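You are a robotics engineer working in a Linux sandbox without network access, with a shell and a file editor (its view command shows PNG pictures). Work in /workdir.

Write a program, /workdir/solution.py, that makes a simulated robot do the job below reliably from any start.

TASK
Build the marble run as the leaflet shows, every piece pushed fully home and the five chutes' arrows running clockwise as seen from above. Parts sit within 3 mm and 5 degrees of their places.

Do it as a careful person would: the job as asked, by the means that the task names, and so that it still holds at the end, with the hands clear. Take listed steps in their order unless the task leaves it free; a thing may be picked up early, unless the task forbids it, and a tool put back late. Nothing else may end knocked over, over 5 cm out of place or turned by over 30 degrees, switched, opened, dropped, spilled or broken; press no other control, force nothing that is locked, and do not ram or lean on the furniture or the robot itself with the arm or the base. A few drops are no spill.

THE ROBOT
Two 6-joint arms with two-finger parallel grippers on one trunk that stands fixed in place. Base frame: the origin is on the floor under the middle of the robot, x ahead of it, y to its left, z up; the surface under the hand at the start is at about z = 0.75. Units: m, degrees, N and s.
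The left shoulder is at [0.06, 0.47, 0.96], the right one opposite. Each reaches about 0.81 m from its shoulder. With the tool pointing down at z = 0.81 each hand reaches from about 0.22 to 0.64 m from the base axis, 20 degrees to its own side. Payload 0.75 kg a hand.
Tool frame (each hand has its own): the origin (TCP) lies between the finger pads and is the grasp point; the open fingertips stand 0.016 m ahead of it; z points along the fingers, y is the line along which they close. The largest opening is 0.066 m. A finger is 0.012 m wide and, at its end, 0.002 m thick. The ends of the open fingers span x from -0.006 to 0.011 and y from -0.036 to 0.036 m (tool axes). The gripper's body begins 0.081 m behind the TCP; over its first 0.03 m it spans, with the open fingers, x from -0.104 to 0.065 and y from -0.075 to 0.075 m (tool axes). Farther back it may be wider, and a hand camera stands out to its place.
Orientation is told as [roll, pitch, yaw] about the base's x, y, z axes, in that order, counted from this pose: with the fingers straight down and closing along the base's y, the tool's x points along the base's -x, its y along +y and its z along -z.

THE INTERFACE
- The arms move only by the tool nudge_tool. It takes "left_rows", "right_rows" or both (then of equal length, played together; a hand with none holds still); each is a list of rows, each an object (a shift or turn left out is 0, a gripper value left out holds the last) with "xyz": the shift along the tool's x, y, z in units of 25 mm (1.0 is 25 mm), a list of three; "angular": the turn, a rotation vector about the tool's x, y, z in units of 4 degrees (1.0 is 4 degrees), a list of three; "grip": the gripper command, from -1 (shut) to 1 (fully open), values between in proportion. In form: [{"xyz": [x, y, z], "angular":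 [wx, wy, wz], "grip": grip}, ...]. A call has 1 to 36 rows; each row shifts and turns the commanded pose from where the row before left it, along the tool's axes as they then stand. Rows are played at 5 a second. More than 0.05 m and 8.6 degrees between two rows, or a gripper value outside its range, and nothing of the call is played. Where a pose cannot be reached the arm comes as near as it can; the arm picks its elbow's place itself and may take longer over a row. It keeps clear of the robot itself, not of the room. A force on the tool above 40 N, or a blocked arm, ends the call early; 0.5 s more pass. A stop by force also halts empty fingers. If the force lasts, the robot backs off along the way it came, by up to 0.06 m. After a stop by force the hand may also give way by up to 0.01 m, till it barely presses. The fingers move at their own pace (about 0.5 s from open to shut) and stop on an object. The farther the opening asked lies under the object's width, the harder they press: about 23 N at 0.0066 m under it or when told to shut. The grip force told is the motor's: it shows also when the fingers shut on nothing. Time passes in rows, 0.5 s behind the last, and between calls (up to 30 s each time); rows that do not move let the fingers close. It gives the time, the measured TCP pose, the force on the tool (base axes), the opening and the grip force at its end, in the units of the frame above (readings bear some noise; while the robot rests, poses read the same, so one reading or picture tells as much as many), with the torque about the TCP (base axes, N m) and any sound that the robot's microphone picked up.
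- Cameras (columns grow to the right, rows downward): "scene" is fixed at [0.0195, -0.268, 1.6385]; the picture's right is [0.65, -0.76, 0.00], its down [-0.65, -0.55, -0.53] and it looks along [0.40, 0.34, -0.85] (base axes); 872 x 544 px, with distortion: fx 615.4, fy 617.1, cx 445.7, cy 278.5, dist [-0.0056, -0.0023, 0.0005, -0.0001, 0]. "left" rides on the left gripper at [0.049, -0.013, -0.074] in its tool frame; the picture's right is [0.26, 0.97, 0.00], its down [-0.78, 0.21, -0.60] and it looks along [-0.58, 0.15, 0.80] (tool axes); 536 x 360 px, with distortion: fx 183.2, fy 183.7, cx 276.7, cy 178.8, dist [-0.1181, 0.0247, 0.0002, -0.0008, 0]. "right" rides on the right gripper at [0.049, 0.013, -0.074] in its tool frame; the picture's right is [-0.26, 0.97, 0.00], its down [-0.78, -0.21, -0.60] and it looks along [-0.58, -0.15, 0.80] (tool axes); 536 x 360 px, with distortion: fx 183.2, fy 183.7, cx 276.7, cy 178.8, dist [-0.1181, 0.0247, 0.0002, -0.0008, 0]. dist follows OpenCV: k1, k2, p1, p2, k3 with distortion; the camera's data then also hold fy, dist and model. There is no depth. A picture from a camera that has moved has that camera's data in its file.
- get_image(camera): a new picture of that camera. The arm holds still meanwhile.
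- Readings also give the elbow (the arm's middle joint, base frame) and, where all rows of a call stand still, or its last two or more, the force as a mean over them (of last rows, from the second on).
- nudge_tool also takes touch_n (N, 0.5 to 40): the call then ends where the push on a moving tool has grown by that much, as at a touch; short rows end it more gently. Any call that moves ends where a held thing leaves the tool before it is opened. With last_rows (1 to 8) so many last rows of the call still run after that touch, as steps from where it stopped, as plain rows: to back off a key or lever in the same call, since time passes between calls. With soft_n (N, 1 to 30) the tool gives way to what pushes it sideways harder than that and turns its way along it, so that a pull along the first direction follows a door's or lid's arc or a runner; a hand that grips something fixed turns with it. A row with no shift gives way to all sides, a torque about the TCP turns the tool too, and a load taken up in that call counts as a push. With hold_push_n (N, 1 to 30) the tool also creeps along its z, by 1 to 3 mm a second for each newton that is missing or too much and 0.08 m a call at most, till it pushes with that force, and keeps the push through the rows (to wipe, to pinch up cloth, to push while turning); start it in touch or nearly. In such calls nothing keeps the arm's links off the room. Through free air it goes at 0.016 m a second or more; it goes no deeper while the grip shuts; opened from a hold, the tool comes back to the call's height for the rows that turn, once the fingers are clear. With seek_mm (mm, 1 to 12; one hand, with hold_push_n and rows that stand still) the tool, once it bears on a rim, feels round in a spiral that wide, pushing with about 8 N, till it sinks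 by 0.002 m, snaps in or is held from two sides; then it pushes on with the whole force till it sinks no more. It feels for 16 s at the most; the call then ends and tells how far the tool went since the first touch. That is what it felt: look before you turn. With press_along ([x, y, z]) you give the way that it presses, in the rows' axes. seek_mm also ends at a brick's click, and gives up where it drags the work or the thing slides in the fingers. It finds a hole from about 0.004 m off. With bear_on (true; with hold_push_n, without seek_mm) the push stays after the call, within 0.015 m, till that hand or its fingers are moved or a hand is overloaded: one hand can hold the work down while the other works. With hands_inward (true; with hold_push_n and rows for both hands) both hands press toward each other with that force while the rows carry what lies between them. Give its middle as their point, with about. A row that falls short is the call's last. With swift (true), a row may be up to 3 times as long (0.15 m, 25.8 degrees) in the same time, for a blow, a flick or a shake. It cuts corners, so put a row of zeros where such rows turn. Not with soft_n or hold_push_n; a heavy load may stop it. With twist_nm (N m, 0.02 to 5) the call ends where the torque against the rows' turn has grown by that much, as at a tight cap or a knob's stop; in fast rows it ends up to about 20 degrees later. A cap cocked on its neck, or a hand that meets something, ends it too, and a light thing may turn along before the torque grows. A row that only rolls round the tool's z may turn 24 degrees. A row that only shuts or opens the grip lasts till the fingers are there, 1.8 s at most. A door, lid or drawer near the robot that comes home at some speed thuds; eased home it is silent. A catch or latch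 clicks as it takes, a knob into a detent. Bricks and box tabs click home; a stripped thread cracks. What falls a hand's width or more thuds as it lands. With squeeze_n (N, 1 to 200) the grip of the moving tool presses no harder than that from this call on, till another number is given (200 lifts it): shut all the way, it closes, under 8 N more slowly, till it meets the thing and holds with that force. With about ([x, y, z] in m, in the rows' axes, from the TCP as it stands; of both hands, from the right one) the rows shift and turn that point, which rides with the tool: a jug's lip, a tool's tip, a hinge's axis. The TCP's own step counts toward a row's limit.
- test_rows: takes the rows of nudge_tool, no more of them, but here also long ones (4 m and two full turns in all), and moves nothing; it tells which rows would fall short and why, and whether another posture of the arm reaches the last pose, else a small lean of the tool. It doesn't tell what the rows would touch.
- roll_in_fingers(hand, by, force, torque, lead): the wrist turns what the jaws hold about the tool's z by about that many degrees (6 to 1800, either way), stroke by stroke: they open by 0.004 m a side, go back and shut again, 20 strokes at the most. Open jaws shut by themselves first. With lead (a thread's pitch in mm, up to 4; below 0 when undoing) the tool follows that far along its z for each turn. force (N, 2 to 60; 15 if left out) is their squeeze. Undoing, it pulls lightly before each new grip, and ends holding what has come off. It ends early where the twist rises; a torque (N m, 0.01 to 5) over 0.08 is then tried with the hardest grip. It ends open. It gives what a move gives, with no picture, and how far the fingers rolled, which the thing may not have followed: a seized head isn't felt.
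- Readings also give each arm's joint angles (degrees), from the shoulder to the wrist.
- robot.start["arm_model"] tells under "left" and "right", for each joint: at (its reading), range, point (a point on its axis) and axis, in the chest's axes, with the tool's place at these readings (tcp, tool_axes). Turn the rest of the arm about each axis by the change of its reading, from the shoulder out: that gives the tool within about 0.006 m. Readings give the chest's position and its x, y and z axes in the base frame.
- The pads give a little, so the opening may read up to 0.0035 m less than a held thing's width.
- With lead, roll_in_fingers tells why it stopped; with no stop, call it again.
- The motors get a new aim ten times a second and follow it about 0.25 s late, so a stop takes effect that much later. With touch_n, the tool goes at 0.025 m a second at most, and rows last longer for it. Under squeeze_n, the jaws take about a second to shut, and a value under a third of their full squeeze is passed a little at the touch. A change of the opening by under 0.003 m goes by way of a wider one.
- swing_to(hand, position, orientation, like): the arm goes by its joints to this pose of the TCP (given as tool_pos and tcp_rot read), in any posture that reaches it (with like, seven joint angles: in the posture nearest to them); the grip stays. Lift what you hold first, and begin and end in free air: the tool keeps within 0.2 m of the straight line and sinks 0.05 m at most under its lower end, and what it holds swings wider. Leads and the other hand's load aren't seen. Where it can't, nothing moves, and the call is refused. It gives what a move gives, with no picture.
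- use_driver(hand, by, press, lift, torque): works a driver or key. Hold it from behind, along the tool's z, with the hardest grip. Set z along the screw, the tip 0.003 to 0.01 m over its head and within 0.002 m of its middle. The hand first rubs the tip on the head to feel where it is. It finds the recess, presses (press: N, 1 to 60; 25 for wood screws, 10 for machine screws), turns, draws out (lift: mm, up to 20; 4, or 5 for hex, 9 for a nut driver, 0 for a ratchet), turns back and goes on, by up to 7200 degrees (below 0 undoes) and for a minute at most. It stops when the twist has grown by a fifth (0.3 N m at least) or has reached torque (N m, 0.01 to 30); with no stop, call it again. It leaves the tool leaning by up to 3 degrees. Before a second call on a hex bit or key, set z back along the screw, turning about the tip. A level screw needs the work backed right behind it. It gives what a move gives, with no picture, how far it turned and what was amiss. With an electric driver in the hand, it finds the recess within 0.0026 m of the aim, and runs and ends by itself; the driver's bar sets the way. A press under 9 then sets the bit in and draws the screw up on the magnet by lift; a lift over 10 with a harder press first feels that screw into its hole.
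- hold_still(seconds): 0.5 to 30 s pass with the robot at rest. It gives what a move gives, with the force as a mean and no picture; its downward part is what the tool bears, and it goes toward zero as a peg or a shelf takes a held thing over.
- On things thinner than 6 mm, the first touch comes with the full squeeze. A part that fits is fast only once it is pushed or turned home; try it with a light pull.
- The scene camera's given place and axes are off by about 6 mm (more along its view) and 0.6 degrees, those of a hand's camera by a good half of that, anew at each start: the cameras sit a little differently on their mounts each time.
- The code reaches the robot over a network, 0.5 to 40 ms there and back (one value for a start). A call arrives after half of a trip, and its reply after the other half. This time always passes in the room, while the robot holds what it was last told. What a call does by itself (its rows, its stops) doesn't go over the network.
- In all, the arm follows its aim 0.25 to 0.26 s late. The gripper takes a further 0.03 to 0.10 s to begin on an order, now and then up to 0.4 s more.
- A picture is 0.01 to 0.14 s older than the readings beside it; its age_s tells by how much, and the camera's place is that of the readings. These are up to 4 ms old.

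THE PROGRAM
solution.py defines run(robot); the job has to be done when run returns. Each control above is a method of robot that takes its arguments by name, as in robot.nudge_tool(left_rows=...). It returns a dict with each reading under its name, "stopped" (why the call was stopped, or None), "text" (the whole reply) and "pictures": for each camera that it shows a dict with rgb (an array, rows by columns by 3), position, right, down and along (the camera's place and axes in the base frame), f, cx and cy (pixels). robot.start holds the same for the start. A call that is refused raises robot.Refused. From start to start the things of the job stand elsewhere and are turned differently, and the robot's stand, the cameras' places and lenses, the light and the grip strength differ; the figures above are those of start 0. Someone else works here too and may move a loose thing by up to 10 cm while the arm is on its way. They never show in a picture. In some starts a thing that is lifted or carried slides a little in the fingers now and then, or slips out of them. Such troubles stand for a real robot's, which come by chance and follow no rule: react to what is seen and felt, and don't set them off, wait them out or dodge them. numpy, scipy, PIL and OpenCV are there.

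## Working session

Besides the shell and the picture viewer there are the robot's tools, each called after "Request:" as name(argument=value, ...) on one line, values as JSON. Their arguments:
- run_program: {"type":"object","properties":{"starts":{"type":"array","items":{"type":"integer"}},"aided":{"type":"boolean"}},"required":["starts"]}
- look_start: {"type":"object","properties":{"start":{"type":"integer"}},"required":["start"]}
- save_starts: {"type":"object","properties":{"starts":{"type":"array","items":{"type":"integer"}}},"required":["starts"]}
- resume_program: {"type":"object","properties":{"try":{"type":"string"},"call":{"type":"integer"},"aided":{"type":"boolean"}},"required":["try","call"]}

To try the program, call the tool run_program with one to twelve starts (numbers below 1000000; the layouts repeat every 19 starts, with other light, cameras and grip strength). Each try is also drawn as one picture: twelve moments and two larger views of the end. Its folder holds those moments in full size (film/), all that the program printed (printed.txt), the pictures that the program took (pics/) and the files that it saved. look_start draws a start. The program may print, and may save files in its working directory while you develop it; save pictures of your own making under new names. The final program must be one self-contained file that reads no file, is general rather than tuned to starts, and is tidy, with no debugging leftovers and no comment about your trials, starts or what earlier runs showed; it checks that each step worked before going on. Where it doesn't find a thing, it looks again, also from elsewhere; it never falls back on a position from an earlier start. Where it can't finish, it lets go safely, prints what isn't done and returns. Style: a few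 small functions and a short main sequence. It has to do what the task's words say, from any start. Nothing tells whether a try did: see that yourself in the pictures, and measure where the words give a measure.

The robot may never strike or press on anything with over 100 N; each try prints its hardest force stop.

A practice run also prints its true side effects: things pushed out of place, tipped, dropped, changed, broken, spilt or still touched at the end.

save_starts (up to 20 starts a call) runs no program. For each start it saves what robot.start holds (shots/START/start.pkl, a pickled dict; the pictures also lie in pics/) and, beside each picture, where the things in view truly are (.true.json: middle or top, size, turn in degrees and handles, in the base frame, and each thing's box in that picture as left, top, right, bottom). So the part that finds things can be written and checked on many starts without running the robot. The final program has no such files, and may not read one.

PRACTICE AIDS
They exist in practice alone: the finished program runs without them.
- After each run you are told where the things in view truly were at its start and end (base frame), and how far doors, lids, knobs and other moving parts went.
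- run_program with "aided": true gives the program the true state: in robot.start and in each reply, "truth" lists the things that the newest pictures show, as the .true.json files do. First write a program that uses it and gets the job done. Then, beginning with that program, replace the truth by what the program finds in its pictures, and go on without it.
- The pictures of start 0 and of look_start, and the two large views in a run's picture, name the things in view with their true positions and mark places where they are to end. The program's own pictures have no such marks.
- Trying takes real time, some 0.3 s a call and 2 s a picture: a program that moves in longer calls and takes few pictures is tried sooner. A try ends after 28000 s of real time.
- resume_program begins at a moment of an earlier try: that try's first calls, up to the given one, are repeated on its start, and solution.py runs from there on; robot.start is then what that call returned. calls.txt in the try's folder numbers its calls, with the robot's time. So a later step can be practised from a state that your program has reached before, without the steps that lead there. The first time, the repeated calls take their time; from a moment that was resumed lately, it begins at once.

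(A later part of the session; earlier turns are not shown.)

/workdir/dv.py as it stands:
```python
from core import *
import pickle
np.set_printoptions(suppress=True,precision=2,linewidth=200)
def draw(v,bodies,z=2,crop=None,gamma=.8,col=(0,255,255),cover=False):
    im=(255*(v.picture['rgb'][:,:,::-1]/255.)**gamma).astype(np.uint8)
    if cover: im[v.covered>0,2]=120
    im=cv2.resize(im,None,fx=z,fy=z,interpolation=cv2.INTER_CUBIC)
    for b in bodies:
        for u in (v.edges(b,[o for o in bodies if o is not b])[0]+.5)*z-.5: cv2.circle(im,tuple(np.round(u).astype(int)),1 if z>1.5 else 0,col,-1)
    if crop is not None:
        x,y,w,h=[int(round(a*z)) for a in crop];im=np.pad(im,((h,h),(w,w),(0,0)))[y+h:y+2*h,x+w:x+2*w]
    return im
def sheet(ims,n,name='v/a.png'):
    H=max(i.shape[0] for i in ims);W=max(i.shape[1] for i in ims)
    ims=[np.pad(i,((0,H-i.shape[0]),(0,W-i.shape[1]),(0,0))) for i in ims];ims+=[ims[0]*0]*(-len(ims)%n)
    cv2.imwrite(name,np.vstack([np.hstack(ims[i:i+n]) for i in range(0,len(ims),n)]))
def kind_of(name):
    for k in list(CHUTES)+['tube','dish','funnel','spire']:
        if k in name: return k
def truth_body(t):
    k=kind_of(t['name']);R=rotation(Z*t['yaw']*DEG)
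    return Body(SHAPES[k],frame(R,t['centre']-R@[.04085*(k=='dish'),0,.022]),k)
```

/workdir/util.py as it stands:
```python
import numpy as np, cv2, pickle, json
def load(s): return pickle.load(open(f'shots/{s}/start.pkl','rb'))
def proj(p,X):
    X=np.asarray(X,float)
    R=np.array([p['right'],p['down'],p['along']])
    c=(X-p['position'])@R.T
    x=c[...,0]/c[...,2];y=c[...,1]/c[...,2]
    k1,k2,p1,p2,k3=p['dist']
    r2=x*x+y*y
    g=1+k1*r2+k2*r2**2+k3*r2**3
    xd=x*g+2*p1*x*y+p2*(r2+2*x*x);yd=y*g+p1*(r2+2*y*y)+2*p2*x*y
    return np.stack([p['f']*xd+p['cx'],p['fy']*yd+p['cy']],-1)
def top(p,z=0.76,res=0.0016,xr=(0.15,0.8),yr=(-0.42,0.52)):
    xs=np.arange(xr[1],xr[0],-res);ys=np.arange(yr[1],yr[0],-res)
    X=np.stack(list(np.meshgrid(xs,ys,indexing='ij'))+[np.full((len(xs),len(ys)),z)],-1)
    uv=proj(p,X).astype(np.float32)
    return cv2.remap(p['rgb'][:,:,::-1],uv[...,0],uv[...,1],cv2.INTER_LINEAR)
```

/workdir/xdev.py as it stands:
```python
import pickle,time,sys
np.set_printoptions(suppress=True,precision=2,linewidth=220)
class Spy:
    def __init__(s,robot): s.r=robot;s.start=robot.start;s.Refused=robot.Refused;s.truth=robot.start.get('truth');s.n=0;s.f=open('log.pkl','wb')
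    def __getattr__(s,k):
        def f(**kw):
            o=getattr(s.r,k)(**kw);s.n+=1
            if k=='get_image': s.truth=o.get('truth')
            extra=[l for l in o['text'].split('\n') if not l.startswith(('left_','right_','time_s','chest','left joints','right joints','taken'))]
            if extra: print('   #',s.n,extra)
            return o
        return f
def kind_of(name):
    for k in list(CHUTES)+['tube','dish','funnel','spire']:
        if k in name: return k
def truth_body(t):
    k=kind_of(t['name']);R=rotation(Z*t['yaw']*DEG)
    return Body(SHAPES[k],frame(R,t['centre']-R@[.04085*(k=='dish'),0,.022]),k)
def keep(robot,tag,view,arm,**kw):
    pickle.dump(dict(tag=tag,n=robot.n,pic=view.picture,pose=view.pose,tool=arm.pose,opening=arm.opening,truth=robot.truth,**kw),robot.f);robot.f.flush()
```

```bash
cd /workdir; ls; ls runs; wc -l src/*.py xdev.py x1.py dv.py util.py; cat build.py; cat src/p1_geometry.py
```

```text
__pycache__
build.py
cal1.pkl
cal1.py
cal2.py
cal3.py
col.py
core.py
dv.py
fing.pkl
fing.py
fing2.py
fing3.py
fit0.py
fit1.py
fr.py
fr2.py
kin.py
pics
runs
shots
solution.py
src
start0
tr.py
util.py
v
x1.py
xdev.py
002_start14
004_start0
005_start10
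005_start15
005_start16
005_start17
   79 src/p1_geometry.py
  193 src/p2_shapes.py
  181 src/p3_vision.py
  206 src/p4_arm.py
   75 src/p5_survey.py
   20 xdev.py
   26 x1.py
   22 dv.py
   17 util.py
  819 total
import sys,glob
parts=sorted(glob.glob('/workdir/src/p*.py'))
text='\n\n'.join(open(p).read().rstrip('\n')+'\n' for p in parts)
open('/workdir/core.py','w').write(text)
if len(sys.argv)>1:
    extra='' if sys.argv[1]=='final' else ''.join('\n\n'+open(a).read() for a in sys.argv[1:])
    open('/workdir/solution.py','w').write(text+extra)
"""Builds the marble run of the leaflet with two arms.

Each arm first calibrates itself against the base plate and its board. The
pieces are then found with the hand cameras and, in the leaflet's order, picked
up, set over their sockets by sight, pushed home and checked.
"""
import functools
import itertools
from collections import namedtuple

import cv2
import numpy as np
from scipy.spatial import ConvexHull

MM = 1e-3
DEG = np.pi / 180
X, Y, Z = np.eye(3)


# ------------------------------------------------------------------ geometry

def unit(v):
    return v / np.maximum(np.linalg.norm(v, axis=-1, keepdims=True), 1e-12)


def rotation(vector):
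    return cv2.Rodrigues(np.asarray(vector, float))[0]


def rotation_vector(matrix):
    return cv2.Rodrigues(np.ascontiguousarray(matrix))[0].ravel()


def frame(axes=np.eye(3), origin=(0, 0, 0)):
    pose = np.eye(4)
    pose[:3, :3], pose[:3, 3] = axes, origin
    return pose


def inverse(pose):
    return frame(pose[:3, :3].T, -pose[:3, 3] @ pose[:3, :3])


def apply(pose, points):
    return np.asarray(points) @ pose[:3, :3].T + pose[:3, 3]


def shifted(pose, by):
    return frame(pose[:3, :3], pose[:3, 3] + by)


def twist(motion, centre):
    """The rigid motion that shifts `centre` by motion[:3] and turns about it by motion[3:]."""
    turn = rotation(motion[3:])
    return frame(turn, centre - turn @ centre + motion[:3])


def gap(goal, pose, centre):
    """The twist about `centre` that takes `pose` to `goal`."""
    change = goal @ inverse(pose)
    return np.r_[apply(change, centre) - centre, rotation_vector(change[:3, :3])]


def spread(shift_mm, turn_deg):
    """The covariance of a twist, from its standard deviations."""
    return np.diag(np.r_[np.ones(3) * shift_mm * MM, np.ones(3) * turn_deg * DEG] ** 2)


def angle_between(a, b):
    return np.arccos(np.clip(unit(a) @ unit(b), -1, 1))


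def heading(vector):
    return np.arctan2(vector[1], vector[0])


def tool_axes(azimuth, tilt, bank=0.0):
    """Fingers down, then banked sideways, tilted forward and turned to face `azimuth`."""
    return rotation(azimuth * Z) @ rotation(-tilt * Y) @ rotation(bank * X) @ np.diag([-1.0, 1, -1])
```

```bash
cd /workdir; cat src/p2_shapes.py src/p3_vision.py
```

```text
# -------------------------------------------------------------------- shapes

FACES = 18


class Shape:
    """Convex solids and visible edges of a thing. Built in mm, held in m."""

    def __init__(self, middle=(0, 0, 22), posts=(0,)):
        self.middle = np.array(middle) * MM
        self.posts = np.outer(posts, X) * MM
        self.solids = np.zeros((0, FACES, 4))
        self.edges = np.zeros((0, 4, 3))
        self.skin = np.zeros((0, 3))
        self.cones = []

    def _add_edges(self, points, tangents, face_a=Z, face_b=-Z):
        """An edge shows where just one of its two faces looks at the camera."""
        rows = np.stack(np.broadcast_arrays(points * MM, tangents, face_a, face_b), 1)
        self.edges = np.vstack([self.edges, rows])
        return self

    def _add_solid(self, planes, skin):
        planes = np.resize(planes, (FACES, 4)) * [1, 1, 1, MM]
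        self.solids = np.vstack([self.solids, planes[None]])
        self.skin = np.vstack([self.skin, skin * MM])
        return self

    def line(self, a, b, step=3):
        points = stations(a, b, step)
        return self._add_edges((points[1:] + points[:-1]) / 2, unit(points[1] - points[0]))

    def ring(self, centre, radius):
        out = circle(int(2 * radius))
        return self._add_edges(centre + radius * out, np.cross(Z, out))

    def block(self, corners):
        corners = np.array(corners, float)
        hull = ConvexHull(corners)
        pairs = {tuple(sorted(p)) for s in hull.simplices for p in itertools.combinations(s, 2)}
        skin = np.vstack([stations(corners[a], corners[b], 12) for a, b in pairs])
        return self._add_solid(np.unique(hull.equations.round(5), axis=0), np.unique(skin, axis=0))

    def box(self, xs, ys, zs):
        return self.block(list(itertools.product(xs, ys, zs)))

    def lathe(self, x, profile):
        """A solid of revolution; the profile lists (radius, height) from the foot up."""
        profile = np.array([(0, profile[0][1]), *profile, (0, profile[-1][1])], float)
        normals = unit(np.diff(profile, axis=0))[:, ::-1] * [1, -1]
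        for (r, z), a, b in zip(profile[1:], normals, normals[1:]):
            if a[0] * b[1] > a[1] * b[0] and z > 2:
                out = circle(int(2 * r) + 1)
                self._add_edges([x, 0, z] + r * out, np.cross(Z, out),
                                a[0] * out + a[1] * Z, b[0] * out + b[1] * Z)
        out = circle(FACES - 2)
        for (r0, z0), (r1, z1), n in zip(profile, profile[1:], normals):
            if z1 > z0:
                side, low, high = n[0] * out + n[1] * Z, [x, 0, z0] + r0 * out, [x, 0, z1] + r1 * out
                planes = np.vstack([np.c_[side, -(side * low).sum(1)], [0, 0, 1, -z1], [0, 0, -1, z0]])
                self._add_solid(planes, np.vstack([low, high]))
                self.cones.append(np.array([x, r0, z0, r1, z1]) * MM)
        return self

    def outline(self, eye):
        """Points and tangents of the edges and contours that face `eye`."""
        points, tangents, face_a, face_b = self.edges.transpose(1, 0, 2)
        sight = eye - points
        shown = (sight * face_a).sum(1) * (sight * face_b).sum(1) < 0
        points, tangents = [points[shown]], [tangents[shown]]
        for x, r0, z0, r1, z1 in self.cones:
            ratio = (r0 + (r1 - r0) * (eye[2] - z0) / (z1 - z0)) / (np.hypot(eye[0] - x, eye[1]) + 1e-9)
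            for side in (-1, 1) if abs(ratio) < 0.97 else ():
                angle = heading(eye - x * X) + side * np.arccos(ratio)
                out = np.array([np.cos(angle), np.sin(angle), 0])
                limb = stations([x, 0, z0] + r0 * out, [x, 0, z1] + r1 * out, 3 * MM)
                points.append((limb[1:] + limb[:-1]) / 2)
                tangents.append(unit(np.diff(limb, axis=0)))
        return np.vstack(points), np.vstack(tangents)


def circle(count):
    angles = np.arange(count) * 2 * np.pi / count
    return np.stack([np.cos(angles), np.sin(angles), 0 * angles], 1)


def stations(a, b, step):
    return np.linspace(a, b, int(np.ceil(np.linalg.norm(np.subtract(b, a)) / step)) + 1)


class Body:
    """A shape at a pose."""

    def __init__(self, shape, pose, kind=None):
        self.shape, self.pose, self.kind = shape, pose, kind

    def at(self, pose):
        return Body(self.shape, pose, self.kind)

    @property
    def centre(self):
        return apply(self.pose, self.shape.middle)

    @property
    def axis(self):
        return self.pose[:3, 2]

    @property
    def solids(self):
        return self.shape.solids @ inverse(self.pose)

    @property
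    def skin(self):
        return apply(self.pose, self.shape.skin)

    @property
    def posts(self):
        return apply(self.pose, self.shape.posts)


SPIGOT = [(13.2, 0), (13.2, 7), (16, 7)]


def add_column(shape, x):
    return shape.lathe(x, SPIGOT + [(16, 44)]).ring((x, 0, 44), 13.55)


def add_trough(shape, xs, floors, tops, half=11):
    ends = list(zip(xs, floors, tops))
    for side in (-1, 1):
        for level, face in ((1, -Z), (2, Z)):
            a, b = [np.array([end[0], side * half, end[level]], float) for end in ends]
            shape._add_edges(stations(a, b, 3)[1:-1], unit(b - a), side * Y, face)
    return shape.block([(x, y, z) for x, *zs in ends for y in (-half, half) for z in zs])


def chute_shape():
    shape = add_column(add_column(Shape(posts=(-50, 50)), -50), 50)
    return add_trough(shape, (-38, 38), (17, 10), (29, 22))


def dish_shape():
    shape = add_column(Shape(middle=(41, 0, 16), posts=(0, 70.7)), 0)
    shape.lathe(70.7, [(13.2, 0), (13.2, 7), (27, 7), (27, 21)])
    return add_trough(shape, (12, 46), (10, 7), (22, 19))


def stand_shape():
    """The wooden base plate on its green board."""
    shape = Shape(middle=(0, 0, 16)).box((-78, 78), (-78, 78), (0, 15.6)).box((-190, 100), (-340, 340), (-6, -0.4))
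    for xs, ys, z, step in (((-77.8, 77.8), (-77.8, 77.8), 15.6, 3), ((-77.6, 77.6), (-77.6, 77.6), 0.6, 6),
                            ((-190, 100), (-340, 340), -0.4, 6)):
        corners = [(xs[i], ys[j], z) for i, j in ((0, 0), (0, 1), (1, 1), (1, 0), (0, 0))]
        for a, b in zip(corners, corners[1:]):
            shape.line(a, b, step)
    for x, y in [(0, 0), *itertools.product((-50, 50), repeat=2)]:
        shape.ring((x, y, 15.3), 13.5)
    return shape


def mirrored(points, opening):
    """The points of one finger, for both fingers."""
    return [(np.array(points) + opening / MM / 2 * Y) * [1, side, 1] for side in (-1, 1)]


@functools.cache
def finger_shape(opening):
    tip = [(x, y, 15.3) for x in (-1.5, 8.7) for y in (0, 2)]
    root = [(x, y, -45) for x in (-22, 21) for y in (6, 25)]
    knuckle = [(x, y, z) for x, z in ((23, -42), (26, -50), (19, -62), (19, -81), (-19, -81), (-26, -56), (-22, -45))
               for y in (6, 29)]
    shape = Shape()
    for corners in mirrored(tip + root, opening) + mirrored(knuckle, opening):
        shape.block(corners)
    return shape


def finger_outline(opening):
    """The fingers' contour as their own camera sees it."""
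    shape = Shape(middle=(0, 0, -10))
    contour = [(19.1, 22.2, -36), (9.2, 0.9, 13), (8.1, 0.1, 15), (-1.3, -0.15, 14.3), (-24, 6.3, -50)]
    for back, outer, near, far, inner in mirrored(contour, opening):
        shape.line(back, outer, 2).line(near, far, 1).line(far, inner, 2)
    return shape


CHUTES = ("blue", "red", "yellow", "purple", "orange")
SHAPES = dict.fromkeys(CHUTES, chute_shape()) | {
    "tube": add_column(Shape(), 0),
    "dish": dish_shape(),
    "funnel": Shape().lathe(0, SPIGOT + [(16, 20), (28, 36), (28, 44)]).ring((0, 0, 44), 25.5),
    "spire": Shape().lathe(0, SPIGOT + [(16, 18), (2, 44)]),
}
# -------------------------------------------------------------------- vision

# Ranges of hue (degrees), saturation and brightness (the board's is 1).
COLOURS = {
    "board": (115, 165, 0.2, 0.7, 0.2, 9),
    "wood": (22, 38, 0.36, 0.66, 0.95, 9),
    "red": (-11, 11, 0.5, 1, 0.15, 9),
    "orange": (12, 32, 0.66, 1, 0.25, 9),
    "yellow": (35, 64, 0.56, 1, 0.25, 9),
    "dish": (168, 198, 0.42, 1, 0.2, 9),
    "blue": (205, 232, 0.42, 1, 0.25, 9),
    "purple": (255, 302, 0.3, 1, 0.25, 9),
    "funnel": (315, 347, 0.35, 1, 0.3, 9),
    "tube": (-12, 348, 0, 0.15, 0.72, 9),
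    "spire": (-12, 348, 0, 0.22, 0, 0.58),
}
BOARD_RGB = np.array([0.66, 1.0, 0.79], np.float32)

Fit = namedtuple("Fit", "body information share count")


def hidden(points, eye, solids):
    """Which points lie behind one of the convex solids, as seen from `eye`."""
    normals = solids[..., :3].astype(np.float32)
    start = (solids[..., :3] @ eye + solids[..., 3] + 0.55 * MM).astype(np.float32)[..., None]
    rate = normals @ (points - eye).T.astype(np.float32)
    with np.errstate(divide="ignore", invalid="ignore"):
        crossing = -start / rate
    enter = np.where(rate < 0, crossing, 0).max(1)
    leave = np.where(rate >= 0, crossing, 1).min(1)
    return (np.maximum(enter, 0) < np.minimum(leave, 1)).any(0)


class View:
    """A picture, the pose of its camera and the pixels that the fingers cover."""

    def __init__(self, picture, pose, fingers):
        self.picture, self.pose = picture, pose
        rgb = cv2.GaussianBlur(picture["rgb"].astype(np.float32) / 255, (0, 0), 0.6)
        self.lab = cv2.cvtColor(rgb, cv2.COLOR_RGB2Lab)
        self.labels = self._classify(rgb)
        self.covered = np.zeros(self.labels.shape, np.uint8)
        self.directions = None
        self.cover(fingers)

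    @staticmethod
    def _classify(rgb):
        hue, saturation, value = cv2.split(cv2.cvtColor(rgb, cv2.COLOR_RGB2HSV))
        board = (hue > 115) & (hue < 168) & (saturation > 0.2) & (saturation < 0.5) & (value > 0.15)
        reference = np.median(rgb[board], 0) if board.sum() > 500 else BOARD_RGB / 2
        hue, saturation, value = cv2.split(cv2.cvtColor(rgb * (BOARD_RGB / reference), cv2.COLOR_RGB2HSV))
        hue = (hue + 12) % 360 - 12
        labels = np.zeros(hue.shape, np.uint8)
        for label, (h0, h1, s0, s1, v0, v1) in enumerate(COLOURS.values(), 1):
            labels[(hue >= h0) & (hue <= h1) & (saturation >= s0) & (saturation <= s1)
                   & (value >= v0) & (value <= v1)] = label
        return labels

    def cover(self, fingers):
        """Masks the fingers, then notes the direction of the edges in what is left."""
        self.covered[:] = 1
        self.covered[3:-3, 3:-3] = 0
        for planes in fingers.solids if fingers else ():
            corners = fingers.skin[(fingers.skin @ planes[:, :3].T + planes[:, 3]).max(1) < 1e-5]
            corners = corners[(corners - self.eye) @ self.pose[:3, 2] > 4 * MM]
            hull = cv2.convexHull(self.pixels(corners).clip(-3000, 3000).round().astype(np.int32))
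            cv2.fillConvexPoly(self.covered, hull, 1)
            cv2.polylines(self.covered, [hull], True, 1, 7)
        dx, dy = cv2.Sobel(self.lab, -1, 1, 0) / 8, cv2.Sobel(self.lab, -1, 0, 1) / 8
        xx, xy, yy = (cv2.transform(a * b, np.ones((1, 3))) for a, b in ((dx, dx), (dx, dy), (dy, dy)))
        weight = 1000.0 * (1 - self.covered) / (xx + yy + 6)
        self.directions = np.dstack([(xx - yy) * weight, 2 * xy * weight]).astype(np.int16)

    @property
    def eye(self):
        return self.pose[:3, 3]

    def mask(self, colour):
        return (self.labels == list(COLOURS).index(colour) + 1).astype(np.float32)

    def pixels(self, points):
        p = self.picture
        local = (points - self.eye) @ self.pose[:3, :3]
        depth = np.maximum(local[..., 2], 1e-4)
        x, y = local[..., 0] / depth, local[..., 1] / depth
        k1, k2, p1, p2, k3 = p.get("dist", np.zeros(5))
        r2 = np.minimum(x * x + y * y, 6)
        gain = 1 + r2 * (k1 + r2 * (k2 + r2 * k3)) + 2 * np.clip(p1 * y + p2 * x, -0.1, 0.1)
        return np.stack([p["f"] * (x * gain + p2 * r2) + p["cx"],
                         p.get("fy", p["f"]) * (y * gain + p1 * r2) + p["cy"]], -1)

    @staticmethod
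    def sample(image, pixels, outside=0, how=cv2.INTER_LINEAR):
        return cv2.remap(image, pixels.clip(-9, 9999).astype(np.float32), None, how, borderValue=outside)

    def shows(self, points, obstacles):
        """Which points are in the picture, clear of the fingers and of the obstacles."""
        if not len(points):
            return np.zeros(0, bool)
        shown = self.sample(self.covered, self.pixels(points)[None], 1, cv2.INTER_NEAREST)[0] == 0
        if obstacles and shown.any():
            shown[shown] = ~hidden(points[shown], self.eye, np.vstack([b.solids for b in obstacles]))
        return shown

    def edges(self, body, others):
        """The visible edge points of a body: pixels, normals, pixel motion per twist, weights."""
        points, tangents = body.shape.outline(apply(inverse(body.pose), self.eye))
        points, tangents = apply(body.pose, points), tangents @ body.pose[:3, :3].T
        shown = self.shows(points, [body, *others])
        points, tangents = points[shown], tangents[shown]
        pixels = self.pixels(points)
        slope = np.stack([(self.pixels(points + 1e-5 * e) - pixels) * 1e5 for e in (X, Y, Z)], 2)
        along = (slope @ tangents[..., None])[..., 0]
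        motion = np.concatenate([slope, np.cross((points - body.centre)[:, None], slope)], 2)
        return pixels, unit(along)[:, ::-1] * [1, -1], motion, np.minimum(np.linalg.norm(along, axis=1) * MM, 1)

    def nearest_edges(self, pixels, normals, reach):
        """How far along each normal the picture has an edge, and how clear that is."""
        steps = np.arange(-reach - 1, reach + 1.01, 0.5)
        profile = self.sample(self.lab, pixels[:, None] + steps[:, None] * normals[:, None], how=cv2.INTER_LANCZOS4)
        slope = np.linalg.norm(profile[:, 2:] - profile[:, :-2], axis=2)
        before, here, after, steps = slope[:, :-2], slope[:, 1:-1], slope[:, 2:], steps[2:-2]
        merit = np.where((here >= before) & (here > after), np.sqrt(here) * np.exp(-0.5 * (steps / reach) ** 2), 0)
        best = np.arange(len(pixels)), merit.argmax(1)
        a, b, c = before[best], here[best], after[best]
        offset = steps[best[1]] + np.clip(0.25 * (a - c) / np.minimum(a - 2 * b + c, -1e-6), -0.5, 0.5)
        direction = unit(self.sample(self.directions, (pixels + offset[:, None] * normals)[None])[0].astype(float))
        aligned = (direction * doubled(normals)).sum(1) > 0.6
        return offset, (merit[best] > 0) * aligned * b * b / (b * b + 3)


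def doubled(normals):
    """Directions with their angle doubled, so that opposite ones are alike."""
    return np.stack([normals[:, 0] ** 2 - normals[:, 1] ** 2, 2 * normals[:, 0] * normals[:, 1]], 1)


def search_pose(views, body, doubt, others=(), tries=1500):
    """Moves a body, within the covariance `doubt`, to where the pictures' edges match it best."""
    random = np.random.default_rng(0)
    root = np.linalg.cholesky(doubt + 1e-14 * np.eye(6))
    sights = [(view, view.edges(body, others)) for view in views]
    sights = [(view, [a[::len(a) // 250 + 1] for a in edges]) for view, edges in sights if len(edges[0])]
    total = sum(edges[3].sum() for _, edges in sights)
    best = np.zeros((1, 6))
    for blur, width in ((2.5, 1.2), (2.0, 0.45), (1.3, 0.18), (0.8, 0.07)):
        guesses = np.vstack([best, best[random.integers(len(best), size=tries)] + random.normal(0, width, (tries, 6))])
        score = -0.002 * (guesses ** 2).sum(1)
        for view, (pixels, normals, motion, weights) in sights:
            moved = pixels + (guesses @ root.T @ motion.reshape(-1, 6).T).reshape(len(guesses), -1, 2)
            found = view.sample(cv2.GaussianBlur(view.directions, (0, 0), blur), moved)
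            score += found.reshape(len(guesses), -1) @ (doubled(normals) * weights[:, None]).ravel() / total / 1000
        best = guesses[np.argsort(-score)[:12]]
    return body.at(twist(root @ best[0], body.centre) @ body.pose)


def refine_pose(views, body, doubt, others=(), reaches=(3, 2, 1.5, 1.5), prior=None):
    """Fits a body's edges to the pictures; `share` tells how many of them were found."""
    prior = body.pose if prior is None else prior
    stiffness = np.linalg.inv(doubt + 1e-14 * np.eye(6))
    for reach in reaches:
        rows = []
        for view in views:
            pixels, normals, motion, weights = view.edges(body, others)
            if len(pixels):
                rows.append(np.c_[(motion * normals[..., None]).sum(1), *view.nearest_edges(pixels, normals, reach), weights])
        if not rows:
            return Fit(body, np.zeros((6, 6)), 0.0, 0.0)
        rows = np.vstack(rows)
        slopes, (offsets, clarity, weights) = rows[:, :6], rows[:, 6:].T
        pull, step = stiffness @ gap(prior, body.pose, body.centre), np.zeros(6)
        for _ in range(4):
            trust = weights * clarity / (1 + ((offsets - slopes @ step) / (0.3 * reach)) ** 2)
            information = slopes.T @ (slopes * trust[:, None])
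            step = np.linalg.solve(information + stiffness, slopes.T @ (trust * offsets) + pull)
        body = body.at(twist(step, body.centre) @ body.pose)
    found = (abs(offsets - slopes @ step) < 0.9) & (clarity > 0.25)
    return Fit(body, information, weights @ found / weights.sum(), weights.sum())


def locate(views, body, doubt, others=()):
    return refine_pose(views, search_pose(views, body, doubt, others), doubt, others, prior=body.pose)
```

```bash
cd /workdir; cat src/p4_arm.py src/p5_survey.py
```

```text
# ---------------------------------------------------------------------- arms

UPPER_ARM, FOREARM, HAND, ELBOW_SET = 0.30585, 0.30, 0.1997, 11.23 * DEG
JOINT_LOW = np.array([-170, -95, 24, -150, 11, -168]) * DEG
JOINT_HIGH = np.array([170, 68, 165, 150, 120, 168]) * DEG
WIDE = 66 * MM
# Unknowns of an arm: joint offsets, its foot's twist, its camera's twist.
CALIBRATION_SPREAD = np.r_[np.array([0.5, 0.5, 0.5, 3.5, 1.8, 0.8]) * DEG,
                           np.array([20, 20, 4]) * MM, np.array([0.5, 0.5, 3]) * DEG,
                           np.array([4, 4, 5]) * MM, np.array([0.4, 0.4, 0.4]) * DEG]


class Stopped(Exception):
    """The robot ended a move early."""


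class Arm:
    """One arm. Poses are true ones: readings corrected by the calibration."""

    def __init__(self, robot, name):
        self.robot, self.name = robot, name
        self.side = 1 if name == "left" else -1
        self.shoulder = np.array([0.06, 0.47 * self.side, 0.96])
        along, right = np.array([-0.5767, 0.1528 * self.side, 0.8025]), np.array([0.2561 * self.side, 0.9667, 0])
        self.nominal_mount = frame(unit(np.array([right, np.cross(along, right), along])).T,
                                   [0.0487, -0.013 * self.side, -0.0742])
        self.sightings = []
        self.covariance = np.diag(CALIBRATION_SPREAD ** 2)
        self._set_errors(np.zeros(18))
        self._read(robot.start)
        self.aim, self.direction = None, np.zeros(6)

    # Kinematics

    def chain(self, q):
        """The tool's nominal pose, and the twist of the tool for a turn of each joint."""
        upper = rotation(q[0] * Z) @ rotation((q[1] + ELBOW_SET) * Y)
        fore = upper @ rotation((q[2] - ELBOW_SET) * Y) @ rotation(q[3] * Z)
        tool = fore @ rotation(q[4] * Y) @ rotation(q[5] * Z)
        elbow = self.shoulder + UPPER_ARM * upper[:, 2]
        wrist = elbow + FOREARM * fore[:, 2]
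        tip = wrist + HAND * tool[:, 2]
        axes = np.array([Z, upper[:, 1], upper[:, 1], fore[:, 2], fore[:, 1], tool[:, 2]])
        levers = tip - np.array([self.shoulder, self.shoulder, elbow, wrist, wrist, wrist])
        return frame(tool, tip), np.c_[np.cross(axes, levers), axes]

    def tool_at(self, q):
        return self.foot @ self.chain(q + self.errors[:6])[0]

    def joints_for(self, poses):
        """The joint readings for one pose or for many; nan where out of reach."""
        poses = inverse(self.foot) @ poses
        x, y, z = (poses[..., :3, 3] - HAND * poses[..., :3, 2] - self.shoulder).T
        with np.errstate(invalid="ignore"):
            bend = np.arccos((x * x + y * y + z * z - UPPER_ARM ** 2 - FOREARM ** 2) / (2 * UPPER_ARM * FOREARM))
        waist = np.arctan2(y, x)
        lean = np.arctan2(np.hypot(x, y), z) - np.arctan2(FOREARM * np.sin(bend), UPPER_ARM + FOREARM * np.cos(bend))
        across = np.stack([-np.sin(waist), np.cos(waist), 0 * x], -1)
        along = np.stack([np.cos(waist) * np.sin(lean + bend), np.sin(waist) * np.sin(lean + bend), np.cos(lean + bend)], -1)
        m = np.stack([np.cross(across, along), across, along], -2) @ poses[..., :3, :3]
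        return np.stack([waist, lean - ELBOW_SET, bend + ELBOW_SET, np.arctan2(m[..., 1, 2], m[..., 0, 2]),
                         np.arccos(m[..., 2, 2].clip(-1, 1)), np.arctan2(m[..., 2, 1], -m[..., 2, 0])], -1) - self.errors[:6]

    def leeway(self, poses):
        """The smallest distance of a joint from its limits; negative where out of reach."""
        q = self.joints_for(poses)
        return np.nan_to_num(np.minimum(q - JOINT_LOW, JOINT_HIGH - q).min(-1), nan=-1)

    @property
    def pose(self):
        return self.tool_at(self.q)

    # Calibration

    def _set_errors(self, errors):
        self.errors = errors
        self.foot = twist(errors[6:12], self.shoulder)
        self.mount = twist(errors[12:], self.nominal_mount[:3, 3]) @ self.nominal_mount

    def camera_at(self, q):
        """The camera's pose; without q, its pose on the tool."""
        return self.mount if q is None else self.tool_at(q) @ self.mount

    def _sensitivity(self, q, centre):
        errors, camera, columns = self.errors, self.camera_at(q), []
        for change in np.eye(18) * 1e-3:
            self._set_errors(errors + change)
            columns.append(gap(self.camera_at(q), camera, centre) * 1e3)
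        self._set_errors(errors)
        return np.array(columns).T

    def sight(self, view, q, body, floor):
        """Finds a body of known place in a view, and corrects the calibration by it."""
        view.pose, slopes = self.camera_at(q), self._sensitivity(q, body.centre)
        doubt = slopes @ self.covariance @ slopes.T + 4 * floor
        fit = refine_pose([view], locate([view], body, doubt).body, spread(30, 10), reaches=(5, 3, 2, 1.5, 1.5))
        if fit.share < 0.6 or fit.count < 60:
            return False
        noise = np.linalg.inv(fit.information + np.eye(6)) + floor
        self.sightings.append((q, body, inverse(view.pose) @ fit.body.pose, np.linalg.inv(noise)))
        for _ in range(2):
            normal = np.diag(CALIBRATION_SPREAD ** -2.0)
            pull = -normal @ self.errors
            for q, body, seen, information in self.sightings:
                slopes, miss = self._sensitivity(q, body.centre), gap(body.pose, self.camera_at(q) @ seen, body.centre)
                normal, pull = normal + slopes.T @ information @ slopes, pull + slopes.T @ information @ miss
            self.covariance = np.linalg.inv(normal)
            self._set_errors(self.errors + self.covariance @ pull)
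        return True

    # Readings

    def _read(self, reply):
        roll, pitch, yaw = np.array(reply[self.name + "_tcp_rot"]) * DEG
        pose = frame(tool_axes(yaw, -pitch, roll), reply[self.name + "_tool_pos"])
        q = np.delete(reply[self.name + "_joint angles"], 2) * DEG * [-self.side, 1, 1, -self.side, 1, -self.side]
        rough, twists = self.chain(q)
        slopes = twists * np.repeat([15, 1], 3)
        miss = gap(pose, rough, rough[:3, 3]) * np.repeat([15, 1], 3)
        self.q = q + np.linalg.solve(slopes @ slopes.T + np.eye(6), slopes @ miss)
        self.opening = reply[self.name + "_gripper_width"]
        self.force = np.array(reply.get(self.name + "_mean force", reply[self.name + "_wrist_force"]))
        self.reply = reply

    def picture(self):
        return self.robot.get_image(camera=self.name)["pictures"][self.name]

    def view_of(self, picture, q):
        return View(picture, self.camera_at(q), Body(finger_shape(round(self.opening, 3)), self.tool_at(q)))

    def look(self):
        return self.view_of(self.picture(), self.q)

    # Motion

    def lead(self, q, direction):
        """How far the command has to lead each joint, against its weight and friction."""
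        pose, twists = self.chain(q)
        shoulder, elbow = -twists[1, 2], -twists[2, 2]
        overhang = pose[:2, 2] @ [np.cos(q[0]), np.sin(q[0])] * HAND
        elbow_load = 10.0 * (elbow - overhang) + 2.7 * overhang
        shoulder_load = elbow_load + 17.6 * (shoulder - elbow)
        sag = np.array([0, -0.165 * shoulder_load, -0.16 * elbow_load, 0, 0, 0])
        friction = np.array([0.2, 0.12 * shoulder_load, 0.47, 0.3, 0.3, 0.3])
        return (sag + friction * direction) * DEG

    def swing(self, q):
        """Goes to a posture in free air; this also makes the commanded pose known."""
        self.aim = q + self.lead(q, 0)
        pose = self.chain(self.aim)[0]
        axes = pose[:3, :3] * [-1, 1, -1]
        angles = np.array([np.arctan2(axes[2, 1], axes[2, 2]), -np.arcsin(axes[2, 0]), heading(axes[:, 0])]) / DEG
        like = np.insert(self.aim / DEG * [-self.side, 1, 1, -self.side, 1, -self.side], 2, 0)
        self._read(self.robot.swing_to(hand=self.name, position=pose[:3, 3].tolist(),
                                       orientation=angles.tolist(), like=like.tolist()))

    def command(self, aims, opening=None, **options):
        """Plays commanded postures, one a row."""
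        for start in range(0, len(aims), 36):
            poses = [self.chain(q)[0] for q in [self.aim, *aims[start:start + 36]]]
            steps = [inverse(a) @ b for a, b in zip(poses, poses[1:])]
            rows = [{"xyz": (s[:3, 3] / 0.025).tolist(), "angular": (rotation_vector(s[:3, :3]) / DEG / 4).tolist()}
                    for s in steps]
            if opening is not None:
                rows[0]["grip"] = float(np.clip(2 * opening / WIDE - 1, -1, 1))
            self._read(self.robot.nudge_tool(**{self.name + "_rows": rows}, **options))
            self.aim = aims[start + len(rows) - 1]
            if self.reply["stopped"]:
                raise Stopped(self.reply["stopped"])

    def follow(self, postures, opening=None, **options):
        """Moves through postures, each joint led by as much as its friction needs."""
        aims, last, offset = [], self.q, self.aim - self.q - self.lead(self.q, self.direction)
        for q in postures:
            direction = np.where(abs(q - last) > 0.03 * DEG, np.sign(q - last), self.direction)
            offset = np.where(direction == self.direction, offset * np.exp(-abs(q - last) / (10 * DEG)), 0)
            self.direction, last = direction, np.where(abs(q - last) > 0.03 * DEG, q, last)
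            aims.append(q + self.lead(q, direction) + offset.clip(-0.5 * DEG, 0.5 * DEG))
        self.command(aims, opening, **options)

    def path(self, goals, pace):
        """Postures along straight lines through the goals; pace 1 is the fastest."""
        poses = [self.pose]
        for goal in goals:
            start = poses[-1]
            motion = gap(goal, start, start[:3, 3])
            rows = int(max(np.linalg.norm(motion[:3]) / 0.022, np.linalg.norm(motion[3:]) / (4.3 * DEG)) / pace) + 1
            shares = np.arange(1, rows + 1) / rows
            shares -= 0.3 * np.sin(2 * np.pi * shares) / (2 * np.pi)
            poses += [twist(motion * share, start[:3, 3]) @ start for share in shares]
        return self.joints_for(np.array(poses[1:]))

    def move(self, *goals, pace=1.0, opening=None, **options):
        self.follow(self.path(goals, pace), opening, **options)

    def settle(self, goal, tolerance=0.4 * MM, tries=5):
        """Corrects the tool's pose until the readings agree with the goal."""
        for _ in range(tries):
            miss = gap(goal, self.pose, goal[:3, 3])
            if max(np.linalg.norm(miss[:3]), 0.08 * np.linalg.norm(miss[3:])) < tolerance:
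                return True
            self.move(goal, pace=0.15)
        return False

    def grip(self, opening, **options):
        self.command([self.aim] * 2, opening, **options)
# -------------------------------------------------------------------- survey

BOARD_TOP, DESK_TOP = 0.756, 0.750
# Tool poses for looking, about the base plate: x, y toward the arm, z, azimuth toward the arm, tilt.
SURVEY_POSES = [(-0.19, 0.30, 0.19, 0, -8), (-0.19, 0.12, 0.19, -15, -5), (-0.08, 0.16, 0.19, 5, -3),
                (-0.09, 0.32, 0.19, 25, -8), (0.03, 0.28, 0.19, 0, 0), (0.03, 0.22, 0.2, -100, 5)]
PLATE_POSES = [(-0.01, 0.12, 0.13, -85, 20), (-0.08, 0.08, 0.12, -45, 25), (-0.12, 0.03, 0.15, -5, 25),
               (-0.05, 0.06, 0.27, -50, 10)]


def within_reach(arm, pose):
    """The pose, drawn toward the shoulder as far as needed."""
    for _ in range(40):
        if arm.leeway(pose) > 6 * DEG:
            break
        pose = shifted(pose, unit((arm.shoulder - pose[:3, 3]) * [1, 1, 0]) * 0.008)
    return pose


def looking_pose(arm, plate, x, y, z, azimuth, tilt):
    return within_reach(arm, plate @ frame(tool_axes(arm.side * azimuth * DEG, tilt * DEG), (x, arm.side * y, z)))


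def rest_pose(arm):
    return frame(tool_axes(-arm.side * 20 * DEG, 10 * DEG), (0.34, arm.side * 0.38, 1.0))


def ground_grid(xs, ys, z, cell):
    x, y = np.meshgrid(np.arange(*xs, cell), np.arange(*ys, cell), indexing="ij")
    return np.stack([x, y, np.full_like(x, z)], -1)


def find_plate(view):
    """The rough pose of the wooden plate, from its colours; None if it isn't in full view."""
    grid = ground_grid((0.25, 0.85), (-0.45, 0.45), BOARD_TOP + 0.016, 2 * MM)
    wood, red, board = (view.sample(view.mask(c), view.pixels(grid)) for c in ("wood", "red", "board"))
    score = cv2.blur(wood + red / 2, (78, 78)) * (1.6 * cv2.blur(board, (100, 100)) - cv2.blur(board, (78, 78))).clip(0, 0.3)
    centre = grid.reshape(-1, 3)[score.argmax()]
    near = np.linalg.norm(grid - centre, axis=2) < 0.115
    tab = (red > 0.5) & (np.linalg.norm(grid - centre, axis=2) < 0.085)
    if score.max() < 0.17 or tab.sum() < 100:
        return None
    face = cv2.morphologyEx((((wood > 0.5) & near) | tab).astype(np.uint8), cv2.MORPH_OPEN, np.ones((3, 3)))
    (x, y), size, angle = cv2.minAreaRect(grid[face > 0][:, :2].astype(np.float32))
    if not 0.135 < min(size) <= max(size) < 0.19:
        return None
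    quarters = np.round((heading(centre - grid[tab].mean(0)) / DEG - angle) / 90)
    return frame(rotation((angle + 90 * quarters) * DEG * Z), (x, y, BOARD_TOP))


def seek_plate(arms):
    for (x, y), arm in itertools.product([(0.44, 0.18), (0.5, 0.25), (0.36, 0.1), (0.56, 0.3)], arms):
        arm.move(within_reach(arm, frame(tool_axes(-arm.side * 60 * DEG, 0), (x, arm.side * y, 1.08))))
        plate = find_plate(arm.look())
        arm.move(rest_pose(arm))
        if plate is not None:
            return plate
    return None


def calibrate(arm, stand):
    """Learns the arm's errors from pictures of the stand and of its own fingers; returns these views."""
    shots = []
    for spot in PLATE_POSES[::-1] + SURVEY_POSES[::-1]:
        arm.move(looking_pose(arm, stand.pose, *spot))
        shots.append((arm.picture(), arm.q))
    arm.move(rest_pose(arm))
    blend = View(dict(shots[0][0], rgb=np.mean([p["rgb"] for p, _ in shots], 0)), arm.mount, None)
    fingers = arm.sight(blend, None, Body(finger_outline(arm.opening), np.eye(4)), spread(0.3, 0.3))
    for _ in range(2):
        used = [id(s[0]) for s in arm.sightings]
        for picture, q in shots:
            if id(q) not in used:
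                arm.sight(arm.view_of(picture, q), q, stand, spread(0.25, 0.06))
    return [arm.view_of(*shot) for shot in shots] if fingers and len(arm.sightings) > 5 else None
```

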